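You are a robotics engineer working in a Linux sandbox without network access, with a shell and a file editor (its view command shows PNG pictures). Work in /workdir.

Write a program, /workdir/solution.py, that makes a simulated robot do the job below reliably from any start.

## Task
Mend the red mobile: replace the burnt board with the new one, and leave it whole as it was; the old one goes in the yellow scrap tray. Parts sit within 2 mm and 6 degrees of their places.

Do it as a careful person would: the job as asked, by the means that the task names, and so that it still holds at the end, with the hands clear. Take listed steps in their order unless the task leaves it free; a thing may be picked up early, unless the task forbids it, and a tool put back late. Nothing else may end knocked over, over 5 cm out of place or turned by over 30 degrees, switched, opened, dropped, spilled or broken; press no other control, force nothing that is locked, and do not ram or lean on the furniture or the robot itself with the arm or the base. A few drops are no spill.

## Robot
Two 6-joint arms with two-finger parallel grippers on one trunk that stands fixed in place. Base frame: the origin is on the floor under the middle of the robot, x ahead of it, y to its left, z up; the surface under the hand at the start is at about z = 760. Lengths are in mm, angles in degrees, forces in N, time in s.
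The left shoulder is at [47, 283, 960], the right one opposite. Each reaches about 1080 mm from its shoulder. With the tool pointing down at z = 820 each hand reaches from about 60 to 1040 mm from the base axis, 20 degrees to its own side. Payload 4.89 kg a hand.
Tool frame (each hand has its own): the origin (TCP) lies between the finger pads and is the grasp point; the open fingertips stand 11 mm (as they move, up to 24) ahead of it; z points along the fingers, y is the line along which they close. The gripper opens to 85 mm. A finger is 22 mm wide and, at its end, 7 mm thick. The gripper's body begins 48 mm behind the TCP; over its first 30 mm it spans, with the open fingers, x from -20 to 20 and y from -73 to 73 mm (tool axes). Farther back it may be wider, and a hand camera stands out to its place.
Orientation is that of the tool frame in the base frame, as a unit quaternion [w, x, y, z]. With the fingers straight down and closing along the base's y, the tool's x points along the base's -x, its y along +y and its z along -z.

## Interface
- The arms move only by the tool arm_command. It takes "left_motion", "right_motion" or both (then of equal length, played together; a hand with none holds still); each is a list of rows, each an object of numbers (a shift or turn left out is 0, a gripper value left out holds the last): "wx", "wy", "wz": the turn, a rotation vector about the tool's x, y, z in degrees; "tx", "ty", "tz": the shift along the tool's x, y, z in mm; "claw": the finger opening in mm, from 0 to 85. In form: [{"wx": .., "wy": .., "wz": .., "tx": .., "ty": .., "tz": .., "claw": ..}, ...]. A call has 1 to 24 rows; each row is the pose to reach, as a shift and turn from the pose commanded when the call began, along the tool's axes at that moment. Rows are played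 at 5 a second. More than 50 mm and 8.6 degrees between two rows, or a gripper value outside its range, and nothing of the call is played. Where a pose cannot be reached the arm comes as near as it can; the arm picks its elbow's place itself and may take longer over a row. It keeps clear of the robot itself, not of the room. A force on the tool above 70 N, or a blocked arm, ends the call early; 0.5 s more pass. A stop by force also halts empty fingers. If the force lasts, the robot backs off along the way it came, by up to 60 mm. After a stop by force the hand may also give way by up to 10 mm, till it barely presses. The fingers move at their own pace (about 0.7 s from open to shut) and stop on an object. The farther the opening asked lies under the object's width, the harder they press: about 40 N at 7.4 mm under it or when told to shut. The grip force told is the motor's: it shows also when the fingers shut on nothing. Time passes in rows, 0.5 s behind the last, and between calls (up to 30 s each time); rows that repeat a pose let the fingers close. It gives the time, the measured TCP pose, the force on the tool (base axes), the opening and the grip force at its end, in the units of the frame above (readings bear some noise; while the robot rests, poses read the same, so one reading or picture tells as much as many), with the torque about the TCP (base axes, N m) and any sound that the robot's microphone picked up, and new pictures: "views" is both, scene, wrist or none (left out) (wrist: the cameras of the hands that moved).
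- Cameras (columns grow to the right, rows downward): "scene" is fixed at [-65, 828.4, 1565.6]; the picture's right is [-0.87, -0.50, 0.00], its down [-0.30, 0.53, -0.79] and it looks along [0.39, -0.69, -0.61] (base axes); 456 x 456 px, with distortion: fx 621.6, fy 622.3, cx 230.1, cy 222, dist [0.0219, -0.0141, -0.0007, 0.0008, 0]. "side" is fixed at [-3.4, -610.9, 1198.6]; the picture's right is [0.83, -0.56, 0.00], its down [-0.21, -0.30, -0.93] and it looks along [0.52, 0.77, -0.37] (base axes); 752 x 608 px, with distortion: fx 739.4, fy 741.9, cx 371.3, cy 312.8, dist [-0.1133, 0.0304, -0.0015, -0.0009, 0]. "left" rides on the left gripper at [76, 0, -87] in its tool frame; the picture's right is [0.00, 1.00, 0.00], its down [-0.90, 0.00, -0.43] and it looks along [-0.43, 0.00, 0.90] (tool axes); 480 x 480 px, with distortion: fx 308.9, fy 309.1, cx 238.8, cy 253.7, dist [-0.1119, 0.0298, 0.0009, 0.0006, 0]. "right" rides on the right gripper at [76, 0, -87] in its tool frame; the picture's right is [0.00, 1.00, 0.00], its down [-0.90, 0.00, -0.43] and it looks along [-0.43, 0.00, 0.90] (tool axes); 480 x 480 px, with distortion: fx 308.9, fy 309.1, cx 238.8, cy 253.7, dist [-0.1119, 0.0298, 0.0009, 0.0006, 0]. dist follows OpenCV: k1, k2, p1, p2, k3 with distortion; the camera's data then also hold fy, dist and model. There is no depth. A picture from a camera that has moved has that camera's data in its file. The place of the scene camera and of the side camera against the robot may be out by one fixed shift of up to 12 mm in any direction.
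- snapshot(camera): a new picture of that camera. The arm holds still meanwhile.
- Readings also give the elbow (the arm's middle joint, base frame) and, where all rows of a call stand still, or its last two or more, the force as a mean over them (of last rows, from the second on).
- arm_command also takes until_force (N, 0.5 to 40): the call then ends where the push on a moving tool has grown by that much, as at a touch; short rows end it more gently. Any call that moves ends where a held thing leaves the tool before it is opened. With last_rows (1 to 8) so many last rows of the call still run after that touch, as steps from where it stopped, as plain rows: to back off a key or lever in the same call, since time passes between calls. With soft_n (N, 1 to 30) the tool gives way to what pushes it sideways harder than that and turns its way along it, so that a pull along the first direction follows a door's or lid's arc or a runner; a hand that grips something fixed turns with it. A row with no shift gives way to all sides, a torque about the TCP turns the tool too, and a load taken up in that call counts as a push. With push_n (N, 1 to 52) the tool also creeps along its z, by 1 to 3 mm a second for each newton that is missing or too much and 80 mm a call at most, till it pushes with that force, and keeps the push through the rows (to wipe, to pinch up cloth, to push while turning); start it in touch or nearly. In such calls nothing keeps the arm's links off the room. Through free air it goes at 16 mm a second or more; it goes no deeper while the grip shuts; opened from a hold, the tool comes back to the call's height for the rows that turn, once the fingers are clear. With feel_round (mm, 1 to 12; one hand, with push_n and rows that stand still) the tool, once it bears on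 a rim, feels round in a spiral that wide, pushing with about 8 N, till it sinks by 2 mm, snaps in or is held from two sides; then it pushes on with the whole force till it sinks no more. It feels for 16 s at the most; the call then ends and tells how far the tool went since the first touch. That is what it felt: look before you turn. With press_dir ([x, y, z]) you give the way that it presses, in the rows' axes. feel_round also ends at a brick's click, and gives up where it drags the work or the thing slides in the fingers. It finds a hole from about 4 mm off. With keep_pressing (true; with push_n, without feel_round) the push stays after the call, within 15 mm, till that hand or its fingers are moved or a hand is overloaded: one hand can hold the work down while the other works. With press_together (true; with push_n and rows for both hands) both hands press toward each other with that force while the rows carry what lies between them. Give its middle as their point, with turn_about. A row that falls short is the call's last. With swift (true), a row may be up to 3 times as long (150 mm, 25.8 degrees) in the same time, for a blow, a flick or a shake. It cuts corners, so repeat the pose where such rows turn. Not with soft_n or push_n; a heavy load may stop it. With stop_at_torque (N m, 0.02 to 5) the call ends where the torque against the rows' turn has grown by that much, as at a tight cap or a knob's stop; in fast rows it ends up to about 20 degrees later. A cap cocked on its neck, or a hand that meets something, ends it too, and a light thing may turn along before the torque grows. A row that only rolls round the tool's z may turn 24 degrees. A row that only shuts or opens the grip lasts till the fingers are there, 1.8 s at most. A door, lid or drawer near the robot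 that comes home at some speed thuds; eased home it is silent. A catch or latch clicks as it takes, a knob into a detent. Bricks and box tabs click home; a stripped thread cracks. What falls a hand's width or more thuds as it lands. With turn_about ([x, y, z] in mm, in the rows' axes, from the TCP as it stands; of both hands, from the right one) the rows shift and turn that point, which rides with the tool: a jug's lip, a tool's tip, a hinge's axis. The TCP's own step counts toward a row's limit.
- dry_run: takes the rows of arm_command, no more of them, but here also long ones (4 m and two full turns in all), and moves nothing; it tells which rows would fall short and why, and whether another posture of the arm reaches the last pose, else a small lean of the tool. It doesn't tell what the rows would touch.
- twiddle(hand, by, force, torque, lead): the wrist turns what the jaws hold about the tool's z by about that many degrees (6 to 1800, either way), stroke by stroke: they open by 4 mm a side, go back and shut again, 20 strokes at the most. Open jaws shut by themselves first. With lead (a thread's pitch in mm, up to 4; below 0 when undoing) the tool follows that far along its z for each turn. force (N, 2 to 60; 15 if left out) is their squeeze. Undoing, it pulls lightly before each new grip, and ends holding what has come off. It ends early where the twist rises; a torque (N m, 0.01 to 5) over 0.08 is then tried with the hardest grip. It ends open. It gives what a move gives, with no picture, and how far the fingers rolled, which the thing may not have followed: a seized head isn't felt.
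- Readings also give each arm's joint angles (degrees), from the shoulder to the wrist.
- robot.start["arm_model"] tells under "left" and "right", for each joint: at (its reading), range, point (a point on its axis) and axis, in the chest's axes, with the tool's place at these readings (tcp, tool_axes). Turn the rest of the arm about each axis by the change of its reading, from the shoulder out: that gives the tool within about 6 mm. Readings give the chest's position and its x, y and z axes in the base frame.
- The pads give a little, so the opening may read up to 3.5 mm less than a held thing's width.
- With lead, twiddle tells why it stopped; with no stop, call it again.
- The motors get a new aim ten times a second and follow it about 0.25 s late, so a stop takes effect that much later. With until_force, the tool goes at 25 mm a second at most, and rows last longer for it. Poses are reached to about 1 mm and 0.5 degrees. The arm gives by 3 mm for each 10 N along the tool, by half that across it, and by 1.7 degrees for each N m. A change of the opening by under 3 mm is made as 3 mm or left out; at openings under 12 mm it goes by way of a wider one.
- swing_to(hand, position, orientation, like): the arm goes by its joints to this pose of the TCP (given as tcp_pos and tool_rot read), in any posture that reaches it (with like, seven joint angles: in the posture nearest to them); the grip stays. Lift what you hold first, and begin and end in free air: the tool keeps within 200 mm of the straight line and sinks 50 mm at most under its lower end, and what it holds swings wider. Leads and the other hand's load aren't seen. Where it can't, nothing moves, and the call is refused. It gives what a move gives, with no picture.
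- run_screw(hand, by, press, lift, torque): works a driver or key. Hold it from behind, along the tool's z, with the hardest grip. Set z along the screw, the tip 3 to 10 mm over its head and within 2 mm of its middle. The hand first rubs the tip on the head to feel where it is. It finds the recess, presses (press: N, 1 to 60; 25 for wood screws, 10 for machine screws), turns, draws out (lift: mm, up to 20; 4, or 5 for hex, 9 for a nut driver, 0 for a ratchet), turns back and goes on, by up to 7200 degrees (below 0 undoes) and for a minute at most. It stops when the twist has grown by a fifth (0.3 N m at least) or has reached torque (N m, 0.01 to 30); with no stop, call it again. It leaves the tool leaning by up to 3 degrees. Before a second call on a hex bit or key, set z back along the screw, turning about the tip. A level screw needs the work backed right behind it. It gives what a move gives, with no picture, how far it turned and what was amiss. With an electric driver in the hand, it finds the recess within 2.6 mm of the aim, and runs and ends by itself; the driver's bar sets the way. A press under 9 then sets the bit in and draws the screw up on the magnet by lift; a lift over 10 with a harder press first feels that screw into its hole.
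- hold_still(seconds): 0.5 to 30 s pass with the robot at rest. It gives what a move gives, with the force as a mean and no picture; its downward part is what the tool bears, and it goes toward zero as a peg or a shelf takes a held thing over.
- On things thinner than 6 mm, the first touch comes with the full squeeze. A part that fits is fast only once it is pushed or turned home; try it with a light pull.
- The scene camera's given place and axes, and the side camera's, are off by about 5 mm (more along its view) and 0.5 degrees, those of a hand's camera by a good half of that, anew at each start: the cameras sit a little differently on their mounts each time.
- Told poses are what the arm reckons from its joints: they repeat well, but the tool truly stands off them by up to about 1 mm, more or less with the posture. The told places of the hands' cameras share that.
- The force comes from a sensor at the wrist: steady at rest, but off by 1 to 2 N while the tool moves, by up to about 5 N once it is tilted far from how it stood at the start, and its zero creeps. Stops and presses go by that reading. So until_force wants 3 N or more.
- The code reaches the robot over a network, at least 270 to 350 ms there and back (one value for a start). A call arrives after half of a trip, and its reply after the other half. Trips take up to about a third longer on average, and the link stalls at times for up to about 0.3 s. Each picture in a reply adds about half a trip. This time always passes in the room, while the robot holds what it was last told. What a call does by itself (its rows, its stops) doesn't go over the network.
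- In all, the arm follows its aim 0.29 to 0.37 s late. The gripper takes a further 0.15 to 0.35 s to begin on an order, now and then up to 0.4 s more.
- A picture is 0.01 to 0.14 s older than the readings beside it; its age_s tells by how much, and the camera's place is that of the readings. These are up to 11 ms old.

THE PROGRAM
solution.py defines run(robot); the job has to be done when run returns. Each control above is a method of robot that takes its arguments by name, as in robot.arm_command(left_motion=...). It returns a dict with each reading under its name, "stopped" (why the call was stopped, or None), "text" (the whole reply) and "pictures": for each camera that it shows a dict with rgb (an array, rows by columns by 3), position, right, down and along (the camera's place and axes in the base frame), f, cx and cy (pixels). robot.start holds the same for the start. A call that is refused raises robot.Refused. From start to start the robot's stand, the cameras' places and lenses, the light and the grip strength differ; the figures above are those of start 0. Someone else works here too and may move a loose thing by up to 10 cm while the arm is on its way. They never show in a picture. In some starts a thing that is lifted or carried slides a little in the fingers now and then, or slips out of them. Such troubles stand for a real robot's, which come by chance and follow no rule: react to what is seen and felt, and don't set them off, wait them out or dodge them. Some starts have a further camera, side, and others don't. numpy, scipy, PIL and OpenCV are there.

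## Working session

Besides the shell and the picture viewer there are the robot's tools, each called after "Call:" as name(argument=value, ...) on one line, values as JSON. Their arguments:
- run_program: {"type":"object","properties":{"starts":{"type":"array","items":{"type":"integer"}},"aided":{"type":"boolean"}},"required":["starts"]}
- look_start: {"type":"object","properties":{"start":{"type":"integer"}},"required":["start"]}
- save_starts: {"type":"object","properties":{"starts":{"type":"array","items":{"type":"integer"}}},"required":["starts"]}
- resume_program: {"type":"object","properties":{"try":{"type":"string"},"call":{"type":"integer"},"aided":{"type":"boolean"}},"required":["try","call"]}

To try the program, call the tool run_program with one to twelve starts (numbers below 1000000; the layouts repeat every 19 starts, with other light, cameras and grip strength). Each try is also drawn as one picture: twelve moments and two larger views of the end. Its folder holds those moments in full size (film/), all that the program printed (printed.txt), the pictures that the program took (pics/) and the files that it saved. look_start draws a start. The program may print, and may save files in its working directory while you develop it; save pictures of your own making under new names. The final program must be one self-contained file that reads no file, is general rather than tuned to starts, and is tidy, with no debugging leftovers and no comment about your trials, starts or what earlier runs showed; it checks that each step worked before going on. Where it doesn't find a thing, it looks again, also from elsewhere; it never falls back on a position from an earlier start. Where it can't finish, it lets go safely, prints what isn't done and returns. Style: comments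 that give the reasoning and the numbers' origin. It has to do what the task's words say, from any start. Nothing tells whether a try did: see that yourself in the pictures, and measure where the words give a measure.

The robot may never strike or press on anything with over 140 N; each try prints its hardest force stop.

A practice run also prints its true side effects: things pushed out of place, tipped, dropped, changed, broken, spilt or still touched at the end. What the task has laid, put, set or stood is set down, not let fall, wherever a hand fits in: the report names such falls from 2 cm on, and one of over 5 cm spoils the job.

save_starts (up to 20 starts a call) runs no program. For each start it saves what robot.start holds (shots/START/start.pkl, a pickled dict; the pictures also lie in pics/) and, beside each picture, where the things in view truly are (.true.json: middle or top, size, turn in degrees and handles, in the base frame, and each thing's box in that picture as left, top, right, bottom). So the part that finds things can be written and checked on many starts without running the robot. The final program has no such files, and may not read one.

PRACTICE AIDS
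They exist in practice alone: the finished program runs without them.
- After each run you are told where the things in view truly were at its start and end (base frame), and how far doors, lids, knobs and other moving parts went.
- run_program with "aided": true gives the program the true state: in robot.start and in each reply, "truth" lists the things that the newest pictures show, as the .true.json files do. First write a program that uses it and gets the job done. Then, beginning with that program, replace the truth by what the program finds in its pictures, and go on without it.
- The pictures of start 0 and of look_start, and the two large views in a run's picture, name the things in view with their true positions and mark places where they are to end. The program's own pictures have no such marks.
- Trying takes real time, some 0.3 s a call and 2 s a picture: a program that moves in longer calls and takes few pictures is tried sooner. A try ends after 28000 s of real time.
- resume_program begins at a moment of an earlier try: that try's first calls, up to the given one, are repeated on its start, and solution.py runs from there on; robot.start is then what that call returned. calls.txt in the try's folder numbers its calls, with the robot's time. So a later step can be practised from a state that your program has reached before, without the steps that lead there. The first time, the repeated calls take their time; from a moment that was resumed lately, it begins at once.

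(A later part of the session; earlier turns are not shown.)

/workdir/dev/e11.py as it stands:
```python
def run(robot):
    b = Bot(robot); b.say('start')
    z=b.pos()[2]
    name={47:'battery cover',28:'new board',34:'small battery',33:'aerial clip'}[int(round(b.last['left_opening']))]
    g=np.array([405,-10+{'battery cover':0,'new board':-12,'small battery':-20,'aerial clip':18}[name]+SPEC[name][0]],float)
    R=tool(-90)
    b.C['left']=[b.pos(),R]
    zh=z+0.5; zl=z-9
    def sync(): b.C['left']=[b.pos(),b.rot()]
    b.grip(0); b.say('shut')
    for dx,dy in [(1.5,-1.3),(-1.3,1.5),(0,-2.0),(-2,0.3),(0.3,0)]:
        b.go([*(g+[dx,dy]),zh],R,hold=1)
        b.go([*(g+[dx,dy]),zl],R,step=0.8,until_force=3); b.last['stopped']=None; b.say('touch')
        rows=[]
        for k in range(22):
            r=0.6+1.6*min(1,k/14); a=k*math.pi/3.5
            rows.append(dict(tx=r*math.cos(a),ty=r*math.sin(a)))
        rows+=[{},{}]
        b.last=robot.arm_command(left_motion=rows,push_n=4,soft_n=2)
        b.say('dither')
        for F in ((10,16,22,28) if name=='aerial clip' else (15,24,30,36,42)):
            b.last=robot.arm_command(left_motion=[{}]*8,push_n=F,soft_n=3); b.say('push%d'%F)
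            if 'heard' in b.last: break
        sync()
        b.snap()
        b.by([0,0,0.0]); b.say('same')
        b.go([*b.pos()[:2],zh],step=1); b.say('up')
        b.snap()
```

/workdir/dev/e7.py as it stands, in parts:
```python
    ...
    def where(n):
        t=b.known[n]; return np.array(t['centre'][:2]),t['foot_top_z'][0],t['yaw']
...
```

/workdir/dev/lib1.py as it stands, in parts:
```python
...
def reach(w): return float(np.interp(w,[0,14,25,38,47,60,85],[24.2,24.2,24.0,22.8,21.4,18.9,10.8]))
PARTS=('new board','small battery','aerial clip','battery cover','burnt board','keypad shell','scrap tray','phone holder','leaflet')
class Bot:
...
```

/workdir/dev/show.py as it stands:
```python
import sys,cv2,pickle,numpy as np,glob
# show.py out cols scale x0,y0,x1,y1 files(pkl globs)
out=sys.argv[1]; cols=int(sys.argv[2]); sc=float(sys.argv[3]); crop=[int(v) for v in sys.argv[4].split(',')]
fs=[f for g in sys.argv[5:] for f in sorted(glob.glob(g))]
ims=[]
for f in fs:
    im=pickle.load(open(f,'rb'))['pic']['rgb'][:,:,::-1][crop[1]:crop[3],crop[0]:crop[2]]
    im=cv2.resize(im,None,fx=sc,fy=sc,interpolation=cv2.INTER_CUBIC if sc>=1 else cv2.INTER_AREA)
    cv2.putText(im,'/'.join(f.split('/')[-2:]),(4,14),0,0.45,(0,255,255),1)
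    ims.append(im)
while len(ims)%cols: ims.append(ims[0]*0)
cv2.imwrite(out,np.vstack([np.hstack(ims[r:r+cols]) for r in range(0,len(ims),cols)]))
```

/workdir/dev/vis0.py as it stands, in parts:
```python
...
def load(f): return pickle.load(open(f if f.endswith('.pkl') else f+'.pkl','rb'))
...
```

```bash
cd /workdir; grep -n -B3 -A22 "left the tool" runs/009_start6/printed.txt | cut -c1-170 | head -60; python3 dev/show.py z.png 4 0.8 0,0,480,480 'runs/009_start6/s03[89]*' 'runs/009_start6/s04[12]*' 'runs/009_start6/s05[2345]*'
```

```text
45-pulled   t=141.5 [504.9, -41.4, 821.1] [  0.    0.2 -90. ] F [-0.4, 0.4, -0.6] op 28.1 g 13.8  
46-lifted   t=143.1 [505.2, -41.5, 832.1] [  0.    0.2 -90. ] F [-0.1, -0.2, -0.3] op 28.1 g 14.0  
47-       truth burnt board [505.0, -72.0, 809.0] -90.0 0 [805.0, 813.0]
48:!!       t=145.8 [498.5, -172.2, 832.0] [  0.2   0.3 -90. ] F [-0.5, 0.0, 0.1] op 23.2 g 0.2 stopped in row 7 (left hand): the held thing left the tool; the commanded 
49:    stopped in row 7 (left hand): the held thing left the tool; the commanded pose is now the measured one
50:carried  t=145.8 [498.5, -172.2, 832.0] [  0.2   0.3 -90. ] F [-0.5, 0.0, 0.1] op 23.2 g 0.2 stopped in row 7 (left hand): the held thing left the tool; the commanded 
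51-       truth burnt board [498.0, -152.0, 785.0] -90.0 12 [772.0, 798.0]
52-hover    t=148.8 [495.4, -234.2, 802.3] [  0.    0.2 -90. ] F [-0.4, 0.3, 0.3] op 23.2 g 0.1  
53-touch    t=152.9 [495.1, -233.8, 794.0] [  0.    0.2 -90. ] F [-1.0, 0.5, 3.0] op 23.2 g 0.7  
54-grip     t=198.6 [516.0, 145.8, 804.2] [  0.2   0.2 -90. ] F [0.8, 0.4, 4.2] op 24.4 g 2.2  
55:!!       t=200.1 [515.5, 145.4, 806.6] [  0.2   0.2 -90. ] F [-0.3, -0.1, -0.2] op 23.2 g 0.0 stopped in row 5 (left hand): the held thing left the tool; the commanded
56:    stopped in row 5 (left hand): the held thing left the tool; the commanded pose is now the measured one
57:pulled   t=200.1 [515.5, 145.4, 806.6] [  0.2   0.2 -90. ] F [-0.3, -0.1, -0.2] op 23.2 g 0.0 stopped in row 5 (left hand): the held thing left the tool; the commanded
58-lifted   t=201.7 [515.0, 145.6, 831.7] [  0.2   0.2 -90. ] F [-0.7, -0.4, -1.1] op 23.2 g 0.0  
59-       truth new board [514.0, 115.0, 777.0] -89.0 0 [773.0, 780.0]
60-carried  t=205.2 [505.5, -41.7, 831.1] [  0.2   0.3 -90. ] F [-0.5, -0.1, -0.3] op 23.2 g 0.1  
61-hover    t=207.1 [505.7, -41.5, 818.5] [  0.2   0.2 -90. ] F [-0.1, -0.3, 0.7] op 23.2 g 0.0  
62-touch    t=210.9 [505.3, -41.6, 811.8] [  0.2   0.2 -90. ] F [-0.1, -0.6, 1.1] op 23.2 g 0.0 stopped in row 12 (left hand): the force on the tool changed by as much as
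63-grip     t=240.2 [390.5, 50.1, 791.3] [  0.2   0.4 -89.8] F [-0.4, -0.1, 0.3] op 33.9 g 14.7  
64-pulled   t=242.4 [390.2, 50.1, 798.4] [  0.2   0.4 -89.8] F [-0.5, 0.1, -0.8] op 33.9 g 14.8  
65-lifted   t=244.2 [390.4, 50.2, 829.9] [  0.2   0.4 -89.8] F [-0.4, -0.2, -0.5] op 33.9 g 15.4  
66-       truth small battery [390.0, 50.0, 808.0] -90.0 0 [805.0, 811.0]
67-carried  t=247.5 [505.5, -80.6, 829.6] [  0.2   0.4 -89.8] F [-0.6, 0.0, -0.1] op 33.9 g 14.9  
68-       truth small battery [505.0, -80.0, 807.0] -90.0 0 [804.0, 810.0]
69-       truth small battery [505.0, -80.0, 797.0] -90.0 0 [794.0, 800.0]
70-hover    t=249.4 [505.2, -80.0, 818.8] [  0.2   0.4 -89.8] F [-0.5, -0.1, 0.2] op 33.9 g 15.1  
71-touch    t=253.3 [505.4, -80.1, 811.2] [  0.2   0.4 -89.8] F [-0.1, -0.5, 0.2] op 33.9 g 15.4 stopped in row 12 (left hand): the force on the tool changed by as much a
72-       truth small battery [505.0, -80.0, 789.0] -90.0 0 [786.0, 792.0]
73-       truth burnt board [498.0, -152.0, 785.0] -89.0 12 [772.0, 797.0]
74-grip     t=282.6 [390.6, -11.5, 790.3] [  0.1  -0.1 -89.8] F [-0.1, 0.1, 0.4] op 33.1 g 14.9  
75-pulled   t=284.8 [390.9, -11.6, 798.4] [  0.2  -0.2 -89.8] F [-0.2, -0.7, -0.7] op 33.1 g 15.8  
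76-lifted   t=286.7 [390.5, -11.4, 829.4] [  0.1  -0.1 -89.8] F [-0.2, -0.6, -0.8] op 33.1 g 15.0  
77-       truth aerial clip [391.0, -15.0, 810.0] -90.0 5 [806.0, 815.0]
78-carried  t=289.3 [506.3, -39.9, 830.3] [  0.1  -0.1 -89.8] F [-0.8, 0.1, -0.1] op 33.1 g 14.9  
79-       truth aerial clip [506.0, -43.0, 811.0] -90.0 5 [806.0, 815.0]
```

View /workdir/z.png

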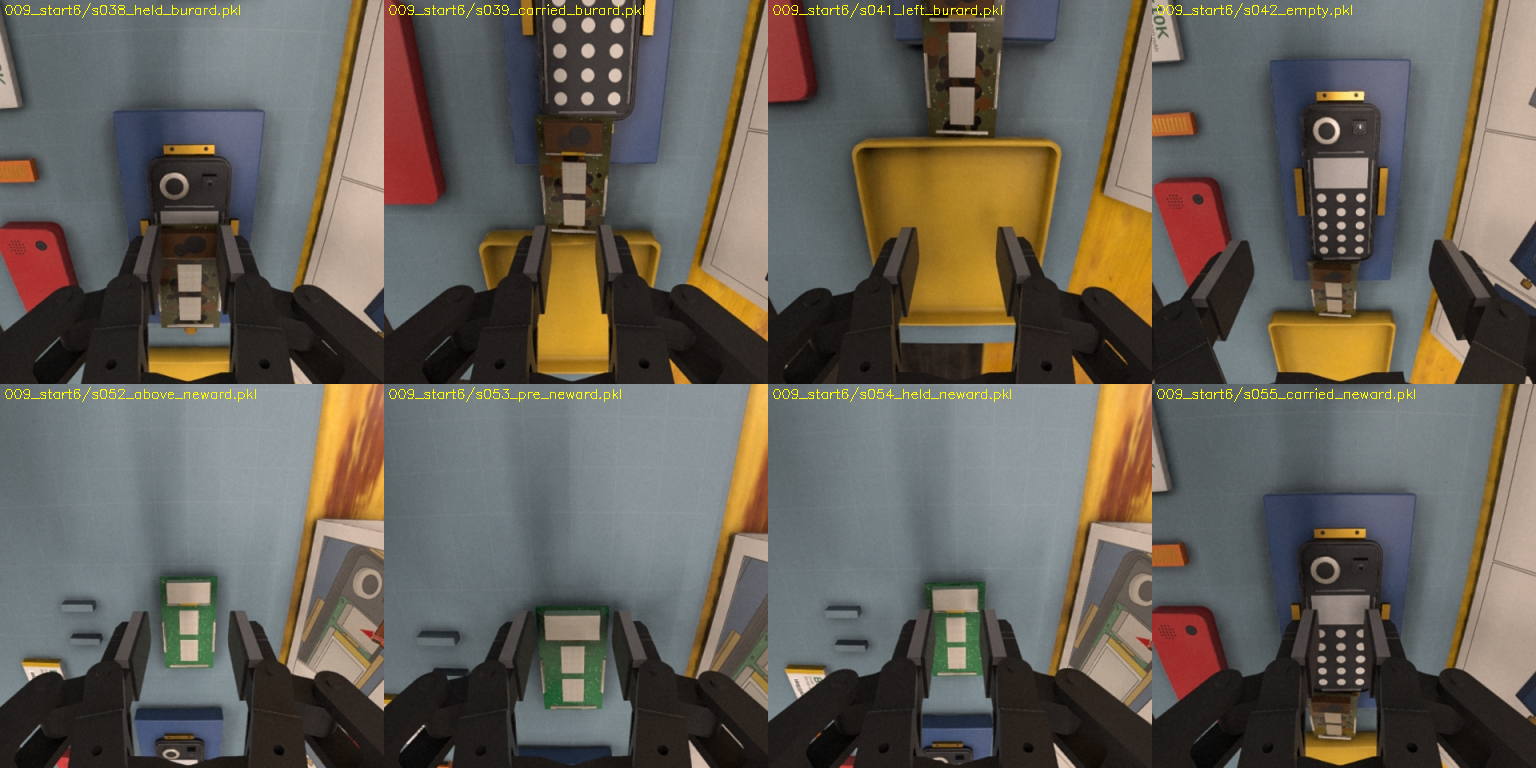

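```bash
cd /workdir; python3 - <<'E'
import pickle,glob
for s in (6,2,3,12):
  for f in sorted(glob.glob(f'runs/009_start{s}/s05[34]*')):
    d=pickle.load(open(f,'rb')); L=d['last']
    print(f,L['time_s'],L['left_tcp_pos'],L['left_opening'],L['left_force'],d['known']['new board'])
print({k:(v if k!='rgb' else 0) for k,v in d['pic'].items()})
E
awk '($2>192&&$2<202)' runs/009_start6/calls.txt
```

```text
runs/009_start6/s053_pre_neward.pkl 196.1 [515.3, 145.9, 801.7] 40.3 [-0.4, -0.1, 0.2] {'name': 'new board', 'centre': [515.0, 115.0, 777.0], 'size': [78.0, 38.0, 8.0], 'yaw': -90.0, 'tilt': 0, 'foot_top_z': [773.0, 780.0]}
runs/009_start6/s054_held_neward.pkl 201.7 [515.0, 145.6, 831.7] 23.2 [-0.7, -0.4, -1.1] {'name': 'new board', 'centre': [514.0, 115.0, 777.0], 'size': [78.0, 38.0, 8.0], 'yaw': -89.0, 'tilt': 0, 'foot_top_z': [773.0, 780.0]}
runs/009_start2/s053_pre_neward.pkl 190.1 [465.5, 145.5, 799.6] 40.4 [0.8, -0.3, 0.3] {'name': 'new board', 'centre': [465.0, 115.0, 777.0], 'size': [78.0, 38.0, 8.0], 'yaw': -90.0, 'tilt': 0, 'foot_top_z': [773.0, 780.0]}
runs/009_start2/s054_held_neward.pkl 196.5 [464.8, 145.6, 832.0] 27.9 [0.9, -0.3, -0.1] {'name': 'new board', 'centre': [465.0, 115.0, 809.0], 'size': [78.0, 38.0, 8.0], 'yaw': -90.0, 'tilt': 0, 'foot_top_z': [805.0, 813.0]}
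runs/009_start3/s053_pre_neward.pkl 199.5 [415.5, 195.9, 799.6] 39.9 [-0.8, 1.1, 0.3] {'name': 'new board', 'centre': [415.0, 165.0, 777.0], 'size': [78.0, 38.0, 8.0], 'yaw': -90.0, 'tilt': 0, 'foot_top_z': [773.0, 780.0]}
runs/009_start3/s054_held_neward.pkl 205.7 [415.3, 196.1, 831.7] 28.5 [-0.5, 0.9, -0.5] {'name': 'new board', 'centre': [415.0, 165.0, 809.0], 'size': [78.0, 38.0, 8.0], 'yaw': -92.0, 'tilt': 1, 'foot_top_z': [805.0, 814.0]}
runs/009_start12/s053_pre_neward.pkl 201.1 [415.7, 195.4, 799.7] 39.7 [0.0, 0.2, 0.1] {'name': 'new board', 'centre': [415.0, 165.0, 777.0], 'size': [78.0, 38.0, 8.0], 'yaw': -90.0, 'tilt': 0, 'foot_top_z': [773.0, 780.0]}
runs/009_start12/s054_held_neward.pkl 208.0 [415.6, 195.7, 831.4] 28.1 [0.0, 0.7, -0.3] {'name': 'new board', 'centre': [415.0, 165.0, 809.0], 'size': [78.0, 38.0, 8.0], 'yaw': -90.0, 'tilt': 0, 'foot_top_z': [805.0, 813.0]}
{'position': array([415.9, 271.6, 918.8]), 'right': array([ 1.e+00,  7.e-04, -9.e-04]), 'down': array([ 0.001 , -0.9016,  0.4326]), 'along': array([-5.000e-04, -4.326e-01, -9.016e-01]), 'f': 308.9, 'cx': 238.8, 'cy': 253.7, 'fy': 309.1, 'dist': array([-0.1119,  0.0298,  0.0009,  0.0006,  0.    ]), 'model': 'radial', 'age_s': 0.1, 'rgb': 0}
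130 193.5 s arm_command
131 193.8 s snapshot
132 196.1 s arm_command
133 196.4 s snapshot
134 198.6 s arm_command
135 200.1 s arm_command
136 201.7 s arm_command
```

```bash
cd /workdir; cat > dev/vis1.py <<'E'
import numpy as np, cv2, pickle, glob, math
from scipy.spatial.transform import Rotation
np.set_printoptions(suppress=True,precision=2,linewidth=170)
def turn(v): return Rotation.from_rotvec(v,degrees=True).as_matrix()
def pose(p=(0,0,0),R=None):
    T=np.eye(4); T[:3,3]=p
    if R is not None: T[:3,:3]=R
    return T
def step(d): return pose(d[:3],turn(d[3:6]))
def apply(T,P): return np.asarray(P,float)@T[:3,:3].T+T[:3,3]
inv=np.linalg.inv
def quat_R(q): return Rotation.from_quat([q[1],q[2],q[3],q[0]]).as_matrix()
def reach(w): return float(np.interp(w,[0,14,25,38,47,60,85],[24.2,24.2,24.0,22.8,21.4,18.9,10.8]))
class View:
    def __init__(s,pic,last,gain=1):
        s.rgb=pic['rgb']; s.img=pic['rgb'].astype(np.float32)*np.float32(gain)
        u,_,vt=np.linalg.svd(np.array([pic['right'],pic['down'],pic['along']],float).T)
        s.told=pose(pic['position'],u@vt); s.T=s.told
        s.f=np.array([pic['f'],pic['fy']]); s.c=np.array([pic['cx'],pic['cy']]); s.k=pic['dist']
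        s.tool=pose(last['left_tcp_pos'],quat_R(last['left_tool_rot'])); s.opening=last['left_opening']
    def project(s,P,T=None):
        q=apply(inv(s.T if T is None else T),P)
        xy=q[...,:2]/q[...,2:]; x,y=xy[...,0],xy[...,1]; r2=x*x+y*y
        k1,k2,p1,p2,k3=s.k
        g=1+r2*(k1+r2*(k2+r2*k3))
        return np.stack([x*g+2*p1*x*y+p2*(r2+2*x*x),y*g+p1*(r2+2*y*y)+2*p2*x*y],-1)*s.f+s.c
    def sample(s,uv):
        sh=uv.shape[:-1]; uv=uv.reshape(sh[0],-1,2).astype(np.float32)
        return cv2.remap(s.img,uv[...,0],uv[...,1],cv2.INTER_CUBIC,borderMode=cv2.BORDER_REPLICATE).reshape(*sh,3)
    def ortho(s,T,xr,yr,z,res):
        X,Y=np.meshgrid(np.arange(xr[0],xr[1],res),np.arange(yr[1],yr[0],-res))
        return s.sample(s.project(apply(T,np.stack([X,Y,X*0+z],-1))))
def load(f,gain=1):
    d=pickle.load(open(f,'rb')); v=View(d['pic'],d['last'],gain); v.known=d['known']; v.name=f; return v
LIGHT=(0.33,0.34,0.33); WARM=(0.5,0.5,-1); RED=(1,-1,0); BLUE=(0,-1,1); DARK=(-0.33,-0.34,-0.33)
def outline(x0,x1,y0,y1,z,colour,wall=0,r=0,n=None,sides='LRNF'):
    # samples: point, outward normal, colour, wall
    P=[];N=[]
    def side(a,b,nrm,k):
        for t in (np.arange(k)+0.5)/k: P.append(np.array(a)+(np.array(b)-a)*t); N.append(nrm)
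    m=max(r,1.0)
    nx,ny=n
    if 'L' in sides: side((x0,y0+m),(x0,y1-m),(-1,0),ny)
    if 'R' in sides: side((x1,y0+m),(x1,y1-m),(1,0),ny)
    if 'F' in sides: side((x0+m,y0),(x1-m,y0),(0,-1),nx)
    if 'N' in sides: side((x0+m,y1),(x1-m,y1),(0,1),nx)
    P=np.array(P).reshape(-1,2);N=np.array(N,float).reshape(-1,2)
    return np.c_[P,np.full(len(P),z),N,np.zeros(len(P)),np.tile(colour,(len(P),1)),np.full(len(P),wall)]
def circle(x,y,r,z,colour,wall=0,n=16,a0=0,a1=360):
    a=np.radians(a0+(np.arange(n)+0.5)/n*(a1-a0)); N=np.c_[np.cos(a),np.sin(a)]
    return np.c_[[x,y]+r*N,np.full(n,z),N,np.zeros(n),np.tile(colour,(n,1)),np.full(n,wall)]
def hidden(eye,P,T,lo,hi):
    Ti=inv(T); e=apply(Ti,eye); d=apply(Ti,P)-e
    d=np.where(np.abs(d)<1e-9,1e-9,d)
    a=(np.array(lo)-e)/d; b=(np.array(hi)-e)/d
    near=np.minimum(a,b).max(-1); far=np.maximum(a,b).min(-1)
    return (near<far)&(near<1)&(far>0)
def finger_boxes(v):
    w=v.opening/2; tip=reach(v.opening); B=[]
    for s in (1,-1):
        for lo,hi in (((-12,w-0.8,tip-40),(12,w+9,tip+0.8)),((-21,w-1.5,-70),(21,80,tip-33))):
            lo=np.array(lo)*[1,s,1];hi=np.array(hi)*[1,s,1]
            B.append((v.tool,np.minimum(lo,hi),np.maximum(lo,hi)))
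    B.append((v.tool,(-40,-80,-120),(28,80,-46)))
    return B
def measure(v,E,T,boxes,span,Tc=None):
    """edge points near the projected samples: returns idx, uv found, normal, strength"""
    Tc=v.T if Tc is None else Tc
    P=apply(T,E[:,:3]); Nw=E[:,3:6]@T[:3,:3].T; up=T[:3,2]; eye=Tc[:3,3]
    uv=v.project(P,Tc); t=v.project(P+np.cross(up,Nw)*0.1,Tc)-uv; t/=np.linalg.norm(t,axis=1)[:,None]
    n=np.c_[t[:,1],-t[:,0]]; n*=np.sign(((v.project(P+Nw*0.1,Tc)-uv)*n).sum(1))[:,None]
    wall=((v.project(P-up*E[:,9:],Tc)-uv)*n).sum(1)
    ok=(uv>4).all(1)&(uv<475).all(1)
    for B in finger_boxes(v)+list(boxes): ok&=~hidden(eye,P,*B)
    s=np.arange(-span-1.5,span+1.51,0.5)
    prof=v.sample(uv[:,None,None]+n[:,None,None]*s[None,:,None,None]+t[:,None,None]*np.array([-1,0,1.])[None,None,:,None]).mean(2)
    col=np.where((wall>2.5)[:,None],LIGHT,E[:,6:9])
    f=np.einsum('nsc,nc->ns',prof,col)
    f=cv2.GaussianBlur(f.astype(np.float32),(7,1),1.0)
    g=f[:,:-2]-f[:,2:]; s=s[1:-1]
    k=np.argmax(g[:,2:-2],1)+2; i=np.arange(len(k))
    a,b,c=g[i,k-1],g[i,k],g[i,k+1]
    peak=(b>=a)&(b>=c)&(b>3)
    off=s[k]+0.5*np.clip(0.5*(a-c)/np.minimum(a-2*b+c,-1e-6),-1,1)
    return dict(ok=ok,peak=peak,uv=uv+n*off[:,None],n=n,b=b,wall=wall,off=off,uv0=uv)
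E
cat > dev/ba.py <<'E'
import sys; sys.path.insert(0,'dev')
from vis1 import *
from scipy.optimize import least_squares
from scipy.sparse import lil_matrix
D=dict(hx=40,hy=80,hz=16,jz=19,sj0=24.2,sj1=29.5,sjy=17,ej0=57,ej1=62,ejx=13.7,rx=-8.3,ry=42.5,ro=8,ri=5,rz=21.5,
 scx=16,sc0=3.5,sc1=23,fz=20,dx=12.3,dy0=-2.5,dyp=10,dr=3,
 cx=23.5,cy=56,cz=11.5,cr=8,lx=10.5,ly=44,lr=4,
 bx=17,by=26.5,bz=5.5,band=22.5, kx=16.5,ky=7,kz=6,
 px=19,py=39,pz=1.6,blx=14,bl0=23.3,bl1=37.7,blz=7.5,sx=6.5,s0=-31,s1=-11,s2=-6.5,s3=13.5,sz=2)
def models(d):
    g=type('G',(),d)
    M={}
    M['holder']=np.vstack([outline(-g.hx,g.hx,-g.hy,g.hy,g.hz,(-0.5,-1,1),16,n=(14,28)),
        outline(g.sj0,g.sj1,-g.sjy,g.sjy,g.jz,WARM,3,n=(2,10)),outline(-g.sj1,-g.sj0,-g.sjy,g.sjy,g.jz,WARM,3,n=(2,10)),
        outline(-g.ejx,g.ejx,g.ej0,g.ej1,g.jz,WARM,3,n=(10,2)),outline(-g.ejx,g.ejx,-g.ej1,-g.ej0,g.jz,WARM,3,n=(10,2))])
    M['ring']=np.vstack([circle(g.rx,g.ry,g.ro,g.rz,LIGHT,1,n=20),circle(g.rx,g.ry,g.ri,g.rz,DARK,0,n=14)])
    M['floor']=np.vstack([outline(-g.scx,g.scx,g.sc0,g.sc1,g.fz,LIGHT,n=(12,8))]+[circle(i*g.dx,g.dy0-j*g.dyp,g.dr,g.fz,LIGHT,n=6) for i in (-1,0,1) for j in range(5)])
    M['battery cover']=np.vstack([outline(-g.cx,g.cx,-g.cy,g.cy,g.cz,RED,11,r=9,n=(12,30)),circle(g.lx,g.ly,g.lr,g.cz,(-1,1,0),n=12)]+
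        [circle(sx*(g.cx-g.cr),sy*(g.cy-g.cr),g.cr,g.cz,RED,11,n=4,a0=a,a1=a+90) for sx,sy,a in ((1,1,0),(-1,1,90),(-1,-1,180),(1,-1,270))])
    M['small battery']=np.vstack([outline(-g.bx,g.bx,-g.by,g.band,g.bz,LIGHT,5.5,n=(14,20),sides='LRF'),outline(-g.bx,g.bx,-g.by,g.band,g.bz,(0,0,1),0,n=(14,20),sides='N'),outline(-g.bx,g.bx,g.band,g.by,g.bz,WARM,5.5,n=(14,1),sides='LRN')])
    M['aerial clip']=outline(-g.kx,g.kx,-g.ky,g.ky,g.kz,RED,1,n=(14,6))
    sh=[outline(-g.sx,g.sx,g.s0,g.s1,g.sz,LIGHT,n=(6,9)),outline(-g.sx,g.sx,g.s2,g.s3,g.sz,LIGHT,n=(6,9))]
    M['burnt board']=np.vstack(sh)
    M['new board']=np.vstack(sh+[outline(-g.blx,g.blx,g.bl0,g.bl1,g.blz,LIGHT,6,n=(12,6)),outline(-g.px,g.px,-g.py,g.py,g.pz,(0,1,-1),1.6,n=(14,28))])
    return M
BOX={'battery cover':((-24.5,-57,0),(24.5,57,11.5)),'small battery':((-18,-27.5,0),(18,27.5,5.5)),'aerial clip':((-17.5,-8,0),(17.5,8,6)),'new board':((-15,22.5,0),(15,38.5,7.2)),'burnt board':((-15,22.5,0),(15,38.5,7.2))}
SCENES={'closed':['holder','battery cover'],'open':['holder','ring','small battery','aerial clip'],'burnt':['holder','ring','burnt board'],'empty':['holder','ring','floor'],'newb':['new board'],'batt':['small battery'],'clip':['aerial clip'],'cover':['battery cover']}
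HT={'battery cover':11.5,'small battery':5.5,'aerial clip':6,'new board':7.5,'burnt board':7.5}
starts=[int(a) for a in sys.argv[1].split(',')]
views=[];objs={};obs=[]
for s in starts:
    for f in sorted(glob.glob(f'runs/009_start{s}/s*.pkl')):
        tag=f.split('_',2)[2][:-4]
        if tag not in SCENES or (s==6 and tag=='empty'): continue
        v=load(f); v.s=s; v.i=len(views); views.append(v)
        for m in SCENES[tag]:
            if m in ('holder','ring','floor'):
                key=(s,'holder'); c=v.known['keypad shell']['centre']; T=pose([c[0],c[1],766])
            else:
                t=v.known[m]; key=(s,m,tag); T=pose([*t['centre'][:2],t['foot_top_z'][0]],turn([0,0,t['yaw']+90]))
            objs.setdefault(key,T); obs.append((v,m,key,tag))
keys=list(objs); names=list(D)
FIX=dict(hx=0.3,hy=0.3,cx=0.3,cy=0.3)
nD=len(names); oM=nD; oO=oM+6*len(starts); oV=oO+6*len(keys); N=oV+6*len(views)
sig=np.r_[[FIX.get(n,3) for n in names],np.tile([5,5,5,.7,.7,.7],len(starts)),np.concatenate([[.1,.1,.05,.01,.01,.05] if k[1]=='holder' else ([.1,.1,.5,.02,.02,.1] if k[2] in('closed','open','burnt','newb') else [.6,.6,.1 ,.02,.02,.6]) for k in keys]),np.tile([.4,.4,.4,.05,.05,.05],len(views))]
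x=np.zeros(N)
def cam(v,x): return v.told@step(x[oM+6*starts.index(v.s):][:6])@step(x[oV+6*v.i:][:6])
def opose(k,x): return objs[k]@step(x[oO+6*keys.index(k):][:6])
def dims(x): return {n:D[n]+x[i] for i,n in enumerate(names)}
for it,span in enumerate((12,8,4,2,2,2)):
    M=models(dims(x)); meas=[]
    for v,m,k,tag in obs:
        boxes=[(opose((v.s,o,tag),x),*BOX[o]) for o in SCENES[tag] if o in BOX and (o!=m or 'board' in o)]
        if m=='holder' and tag!='closed': boxes.append((opose(k,x),(-24,-56.5,16),(24,56.5,22)))
        q=measure(v,M[m],opose(k,x),boxes,span,cam(v,x))
        q['use']=q['ok']&q['peak']&~((q['wall']>0.8)&(q['wall']<3))
        meas.append(q)
    def res1(j,x,M):
        v,m,k,tag=obs[j]; q=meas[j]; u=q['use']
        return ((v.project(apply(opose(k,x),M[m][u,:3]),cam(v,x))-q['uv'][u])*q['n'][u]).sum(1)
    for gn in range(3):
        M=models(dims(x)); Ms=[]
        for i in range(nD):
            y=x.copy(); y[i]+=0.01; Ms.append(models(dims(y)))
        H=np.diag(1/sig**2); gvec=x/sig**2; allr=[]
        for j,(v,m,k,tag) in enumerate(obs):
            r=res1(j,x,M); idx=[];J=[]
            for i in range(nD):
                if np.abs(Ms[i][m]-M[m]).max()>0: idx.append(i); J.append((res1(j,x,Ms[i])-r)/0.01)
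            for o in (oM+6*starts.index(v.s),oO+6*keys.index(k),oV+6*v.i):
                for i in range(o,o+6):
                    y=x.copy(); y[i]+=0.01; idx.append(i); J.append((res1(j,y,M)-r)/0.01)
            J=np.array(J).T; c=max(0.4,span/4); w=1/(1+(r/c)**2)/(1.0*c/0.4)**2
            H[np.ix_(idx,idx)]+=J.T@(J*w[:,None]); gvec[idx]+=J.T@(r*w); allr.append(r)
        x=x-np.linalg.solve(H,gvec)
    a=np.concatenate(allr); print(span,len(a),'median',np.median(np.abs(a)),'p90',np.percentile(np.abs(a),90))
print({n:round(float(v),2) for n,v in dims(x).items()})
for i,s in enumerate(starts): print('mount',s,x[oM+6*i:][:6])
for i,k in enumerate(keys): print(k,objs[k][:3,3],x[oO+6*i:][:6])
print('view offsets rms',x[oV:].reshape(-1,6).std(0))
pickle.dump(dict(dims=dims(x),mount={s:x[oM+6*i:][:6] for i,s in enumerate(starts)},off={v.name:x[oV+6*v.i:][:6] for v in views},objs={k:opose(k,x) for k in keys},meas=[(v.name,m,q) for (v,m,k,t),q in zip(obs,meas)]),open('dev/ba_%s.pkl'%sys.argv[1],'wb'))
E
time python3 dev/ba.py 2,3
```

```text
12 13738 median 0.2705788513085495 p90 1.0818518295817883
8 14030 median 0.16372780163432665 p90 0.5196093989558447
4 13994 median 0.1290079746553319 p90 0.4073377470434012
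2 13997 median 0.11244634480652425 p90 0.3711454428655582
2 13989 median 0.1114346127692551 p90 0.3692823400261513
2 13983 median 0.11113585156155133 p90 0.3699426499787034
{'hx': 39.71, 'hy': 79.8, 'hz': 15.7, 'jz': 18.98, 'sj0': 25.08, 'sj1': 29.9, 'sjy': 17.0, 'ej0': 57.58, 'ej1': 62.5, 'ejx': 13.48, 'rx': -8.07, 'ry': 41.07, 'ro': 7.7, 'ri': 4.93, 'rz': 24.15, 'scx': 17.1, 'sc0': 3.83, 'sc1': 24.03, 'fz': 20.23, 'dx': 13.06, 'dy0': -3.09, 'dyp': 10.61, 'dr': 3.04, 'cx': 23.51, 'cy': 56.14, 'cz': 11.12, 'cr': 8.21, 'lx': 11.08, 'ly': 43.07, 'lr': 4.13, 'bx': 16.96, 'by': 26.52, 'bz': 5.73, 'band': 21.96, 'kx': 16.63, 'ky': 7.14, 'kz': 6.16, 'px': 19.11, 'py': 39.18, 'pz': 2.22, 'blx': 13.93, 'bl0': 22.71, 'bl1': 37.46, 'blz': 7.51, 'sx': 6.62, 's0': -31.19, 's1': -10.89, 's2': -6.11, 's3': 14.19, 'sz': 2.35}
mount 2 [-3.22 -1.53  0.47 -0.05 -0.02 -0.03]
mount 3 [-0.04  0.15  2.27 -0.16  0.27 -0.22]
(2, 'holder') [455. -60. 766.] [-0.02  0.09 -0.01  0.   -0.   -0.01]
(2, 'battery cover', 'closed') [455. -60. 786.] [-0.02  0.05  0.3  -0.    0.    0.01]
(2, 'small battery', 'open') [455. -80. 788.] [-0.07  0.02  0.07 -0.   -0.    0.02]
(2, 'aerial clip', 'open') [455. -42. 790.] [-0.03  0.09 -0.21 -0.   -0.   -0.  ]
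(2, 'burnt board', 'burnt') [455. -72. 786.] [-0.04  0.02  0.03 -0.   -0.   -0.  ]
(2, 'new board', 'newb') [465. 115. 773.] [-0.05  0.08 -0.01 -0.   -0.    0.02]
(2, 'small battery', 'batt') [341.  50. 766.] [-0.47  0.13  0.01  0.    0.    0.03]
(2, 'aerial clip', 'clip') [340. -14. 766.] [-0.    0.18  0.02 -0.    0.    0.03]
(2, 'battery cover', 'cover') [ 341. -110.  766.] [-0.46  0.44 -0.01 -0.    0.   -0.06]
(3, 'holder') [405. -10. 766.] [-0.02  0.04  0.01  0.   -0.   -0.02]
(3, 'battery cover', 'closed') [405. -10. 786.] [-0.03  0.01  0.21  0.   -0.   -0.01]
(3, 'small battery', 'open') [405. -30. 788.] [-0.04 -0.03  0.1  -0.    0.   -0.  ]
(3, 'aerial clip', 'open') [405.   8. 790.] [-0.01  0.04 -0.19 -0.    0.    0.01]
(3, 'burnt board', 'burnt') [405. -22. 786.] [ 0.16 -0.01 -0.   -0.    0.    0.02]
(3, 'new board', 'newb') [415. 165. 773.] [ 0.01 -0.01  0.01 -0.   -0.    0.  ]
(3, 'small battery', 'batt') [291. 100. 766.] [-0.17 -0.18 -0.02  0.    0.   -0.01]
(3, 'aerial clip', 'clip') [291.  35. 766.] [ 0.1  -0.05  0.   -0.    0.    0.06]
(3, 'battery cover', 'cover') [291. -60. 766.] [-0.05  0.1  -0.01 -0.    0.    0.04]
view offsets rms [0.26 0.13 0.12 0.01 0.01 0.  ]
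real	0m16.664s
user	0m16.183s
sys	0m0.492s
```

```bash
cd /workdir; python3 dev/ba.py 12 | head -9;  python3 dev/ba.py 6 | head -9
cat > dev/showba.py <<'E'
import sys; sys.path.insert(0,'dev')
from vis1 import *
B=pickle.load(open(sys.argv[1],'rb')); S=2.5; ims=[]
for pat in sys.argv[2:]:
    f=sorted(glob.glob(pat))[0]; v=load(f)
    im=cv2.resize(v.rgb[:,:,::-1],None,fx=S,fy=S,interpolation=cv2.INTER_CUBIC)
    for nm,m,q in B['meas']:
        if nm!=f: continue
        for i in range(len(q['ok'])):
            if not q['ok'][i]: continue
            p=(q['uv0'][i]+0.5)*S-0.5; e=p+q['n'][i]*q['off'][i]*S*10
            col=(0,255,0) if q['use'][i] else ((255,0,255) if q['peak'][i] else (0,0,255))
            cv2.circle(im,tuple(int(a*16) for a in p),24,col,-1,cv2.LINE_AA,4)
            if q['use'][i]: cv2.line(im,tuple(int(a*16) for a in p),tuple(int(a*16) for a in e),(0,255,255),1,cv2.LINE_AA,4)
    ims.append(im[int(60*S):int(400*S),int(135*S):int(345*S)])
while len(ims)%3: ims.append(ims[0]*0)
cv2.imwrite('z.png',np.vstack([np.hstack(ims[r:r+3]) for r in range(0,len(ims),3)]))
E
python3 dev/showba.py dev/ba_12.pkl 'runs/009_start12/s002*' 'runs/009_start12/s015*' 'runs/009_start12/s019*' 'runs/009_start12/s042*' 'runs/009_start12/s047*' 'runs/009_start12/s060*'
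```

```text
12 6530 median 0.35078358875958426 p90 1.4595732211194474
8 6704 median 0.23527169269681675 p90 0.8478158482953913
4 6678 median 0.1792280023522526 p90 0.5404561784184336
2 6741 median 0.14759248729242005 p90 0.45902841758773466
2 6733 median 0.1466042702427528 p90 0.4603923879148422
2 6723 median 0.14625876904119306 p90 0.45772528960831227
{'hx': 39.73, 'hy': 79.79, 'hz': 16.04, 'jz': 19.1, 'sj0': 24.99, 'sj1': 29.96, 'sjy': 17.09, 'ej0': 57.43, 'ej1': 62.64, 'ejx': 13.52, 'rx': -8.11, 'ry': 41.12, 'ro': 7.81, 'ri': 4.77, 'rz': 24.24, 'scx': 17.29, 'sc0': 3.66, 'sc1': 24.16, 'fz': 20.36, 'dx': 13.08, 'dy0': -3.11, 'dyp': 10.64, 'dr': 3.19, 'cx': 23.55, 'cy': 56.23, 'cz': 11.38, 'cr': 8.3, 'lx': 11.07, 'ly': 43.12, 'lr': 3.99, 'bx': 17.15, 'by': 26.7, 'bz': 5.8, 'band': 22.15, 'kx': 16.83, 'ky': 7.28, 'kz': 6.02, 'px': 19.13, 'py': 39.21, 'pz': 2.63, 'blx': 14.06, 'bl0': 22.62, 'bl1': 37.52, 'blz': 7.61, 'sx': 6.75, 's0': -31.44, 's1': -10.83, 's2': -6.32, 's3': 14.28, 'sz': 2.58}
mount 12 [-0.1  -1.67  3.66  0.28 -0.06 -0.21]
(12, 'holder') [405. -10. 766.] [ 0.15 -0.04  0.    0.   -0.   -0.02]
12 5234 median 0.29165299632254427 p90 1.3364966923446417
8 5602 median 0.18112373400382065 p90 0.5913149159738623
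4 5539 median 0.13939688888945248 p90 0.4541055965845767
2 5537 median 0.12475810320509485 p90 0.4162741330043032
2 5538 median 0.12323536226433354 p90 0.41629060881543084
2 5537 median 0.12276252751263819 p90 0.41801209345588014
{'hx': 39.75, 'hy': 79.87, 'hz': 15.94, 'jz': 19.23, 'sj0': 25.01, 'sj1': 29.94, 'sjy': 17.04, 'ej0': 57.61, 'ej1': 62.6, 'ejx': 13.53, 'rx': -8.06, 'ry': 41.15, 'ro': 7.69, 'ri': 4.91, 'rz': 24.42, 'scx': 16.0, 'sc0': 3.5, 'sc1': 23.0, 'fz': 20.0, 'dx': 12.3, 'dy0': -2.5, 'dyp': 10.0, 'dr': 3.0, 'cx': 23.54, 'cy': 56.15, 'cz': 11.59, 'cr': 8.22, 'lx': 11.11, 'ly': 43.14, 'lr': 4.09, 'bx': 16.98, 'by': 26.56, 'bz': 6.01, 'band': 22.02, 'kx': 16.67, 'ky': 7.16, 'kz': 6.49, 'px': 19.15, 'py': 39.23, 'pz': 2.41, 'blx': 13.94, 'bl0': 22.74, 'bl1': 37.49, 'blz': 7.77, 'sx': 6.63, 's0': -31.24, 's1': -10.89, 's2': -6.15, 's3': 14.23, 'sz': 2.58}
mount 6 [ 1.1   2.33  5.37 -0.12  0.09  0.32]
(6, 'holder') [505. -60. 766.] [ 0.01  0.04  0.    0.    0.   -0.  ]
```

View /workdir/z.png

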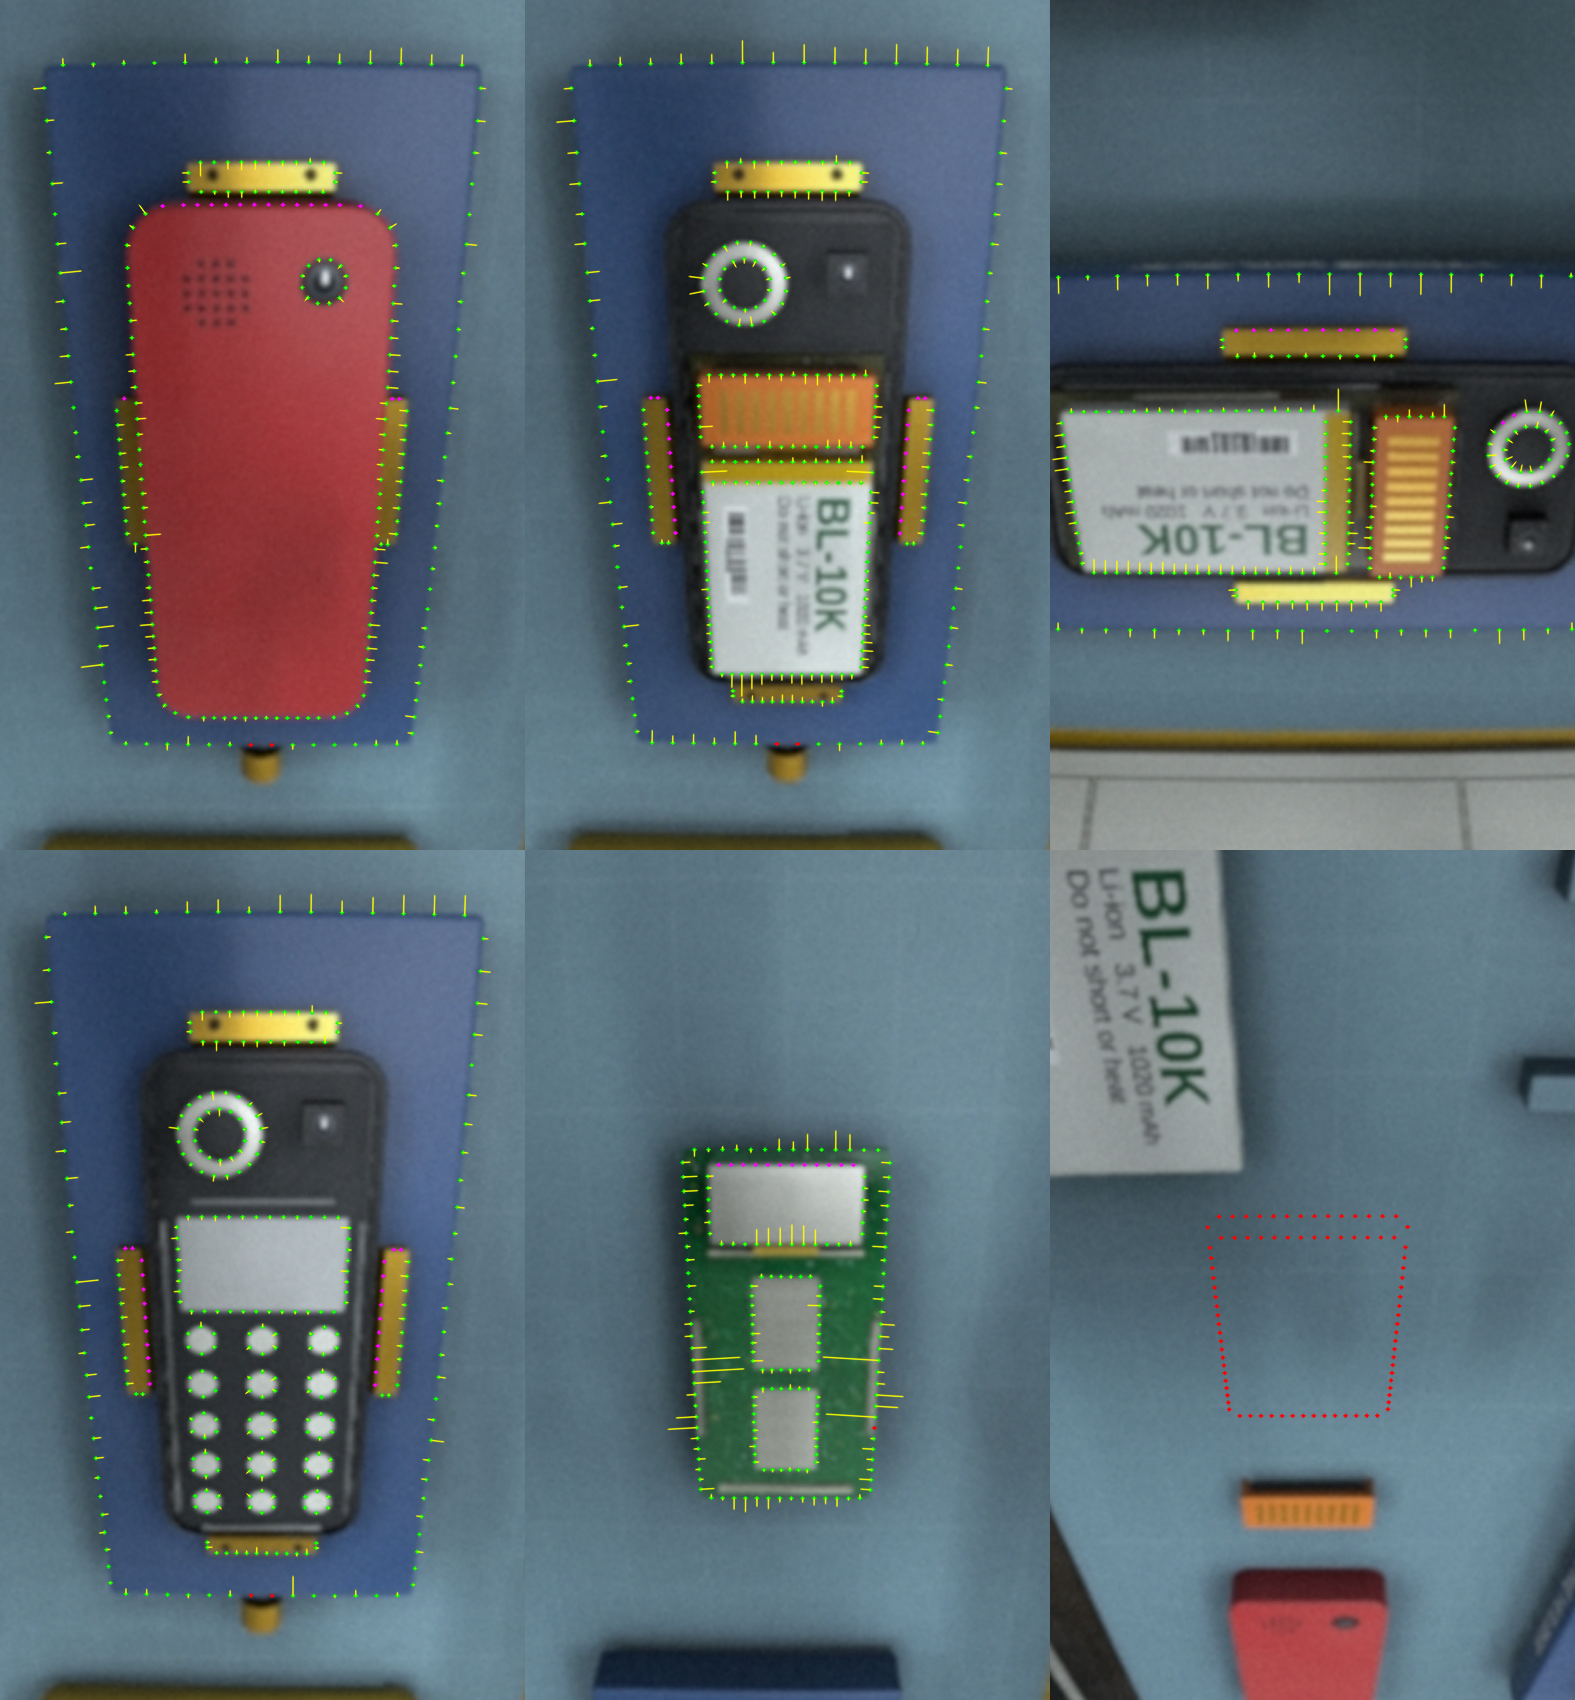

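```bash
cd /workdir; sed -i "s|s.img=pic\['rgb'\].astype(np.float32)\*np.float32(gain)|s.img=(pic['rgb'].astype(np.float32)/128)**GAMMA*np.float32(gain)*np.float32(128/GAMMA)|; s|^def turn(v)|import os; GAMMA=float(os.environ.get('GAMMA',2.2))\ndef turn(v)|; s|(b>3)|(b>1.5)|" dev/vis1.py; (python3 dev/ba.py 12 | sed -n 6,8p) & (python3 dev/ba.py 2,3 | sed -n 6,9p); wait;  python3 dev/ba.py 6 | sed -n 6,8p
```

```text
2 6777 median 0.12953986260378295 p90 0.4884979438168829
{'hx': 39.68, 'hy': 79.84, 'hz': 16.17, 'jz': 19.11, 'sj0': 25.33, 'sj1': 29.87, 'sjy': 16.91, 'ej0': 57.85, 'ej1': 62.54, 'ejx': 13.39, 'rx': -8.08, 'ry': 41.16, 'ro': 7.52, 'ri': 5.0, 'rz': 24.29, 'scx': 17.07, 'sc0': 3.93, 'sc1': 23.97, 'fz': 20.34, 'dx': 13.08, 'dy0': -3.08, 'dyp': 10.64, 'dr': 2.91, 'cx': 23.31, 'cy': 56.1, 'cz': 11.44, 'cr': 8.11, 'lx': 11.04, 'ly': 43.13, 'lr': 4.29, 'bx': 16.92, 'by': 26.43, 'bz': 5.73, 'band': 21.81, 'kx': 16.46, 'ky': 6.9, 'kz': 6.12, 'px': 19.05, 'py': 39.34, 'pz': 2.68, 'blx': 13.84, 'bl0': 22.79, 'bl1': 37.35, 'blz': 7.59, 'sx': 6.57, 's0': -31.23, 's1': -11.06, 's2': -6.14, 's3': 14.04, 'sz': 2.5}
mount 12 [-0.03 -1.58  3.65  0.32 -0.1  -0.21]
2 13894 median 0.11196484704808607 p90 0.38009305580823877
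{'hx': 39.69, 'hy': 79.84, 'hz': 15.7, 'jz': 18.89, 'sj0': 25.29, 'sj1': 29.84, 'sjy': 16.91, 'ej0': 57.84, 'ej1': 62.45, 'ejx': 13.4, 'rx': -8.06, 'ry': 41.11, 'ro': 7.56, 'ri': 5.01, 'rz': 24.12, 'scx': 17.04, 'sc0': 3.94, 'sc1': 23.96, 'fz': 20.13, 'dx': 13.07, 'dy0': -3.09, 'dyp': 10.62, 'dr': 2.93, 'cx': 23.23, 'cy': 55.9, 'cz': 11.19, 'cr': 7.88, 'lx': 11.07, 'ly': 43.14, 'lr': 4.32, 'bx': 16.9, 'by': 26.41, 'bz': 5.69, 'band': 21.81, 'kx': 16.41, 'ky': 6.88, 'kz': 6.12, 'px': 18.8, 'py': 36.39, 'pz': 3.6, 'blx': 13.83, 'bl0': 22.98, 'bl1': 37.51, 'blz': 7.64, 'sx': 6.55, 's0': -30.94, 's1': -10.83, 's2': -5.88, 's3': 14.25, 'sz': 2.4}
mount 2 [-3.15 -1.56  0.44 -0.04 -0.05 -0.03]
mount 3 [ 0.    0.08  2.27 -0.17  0.26 -0.22]
2 5491 median 0.1295971211871613 p90 0.46834401238929635
{'hx': 39.79, 'hy': 79.97, 'hz': 15.89, 'jz': 19.14, 'sj0': 25.31, 'sj1': 29.88, 'sjy': 16.93, 'ej0': 57.95, 'ej1': 62.52, 'ejx': 13.45, 'rx': -8.06, 'ry': 41.2, 'ro': 7.52, 'ri': 5.04, 'rz': 24.36, 'scx': 16.0, 'sc0': 3.5, 'sc1': 23.0, 'fz': 20.0, 'dx': 12.3, 'dy0': -2.5, 'dyp': 10.0, 'dr': 3.0, 'cx': 23.26, 'cy': 55.9, 'cz': 11.69, 'cr': 7.91, 'lx': 11.14, 'ly': 43.2, 'lr': 4.3, 'bx': 16.9, 'by': 26.44, 'bz': 5.99, 'band': 21.82, 'kx': 16.41, 'ky': 6.88, 'kz': 6.5, 'px': 18.85, 'py': 36.46, 'pz': 3.76, 'blx': 13.8, 'bl0': 23.07, 'bl1': 37.54, 'blz': 7.8, 'sx': 6.53, 's0': -30.95, 's1': -10.83, 's2': -5.88, 's3': 14.24, 'sz': 2.55}
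mount 6 [ 1.13  2.34  5.36 -0.09  0.09  0.33]
```

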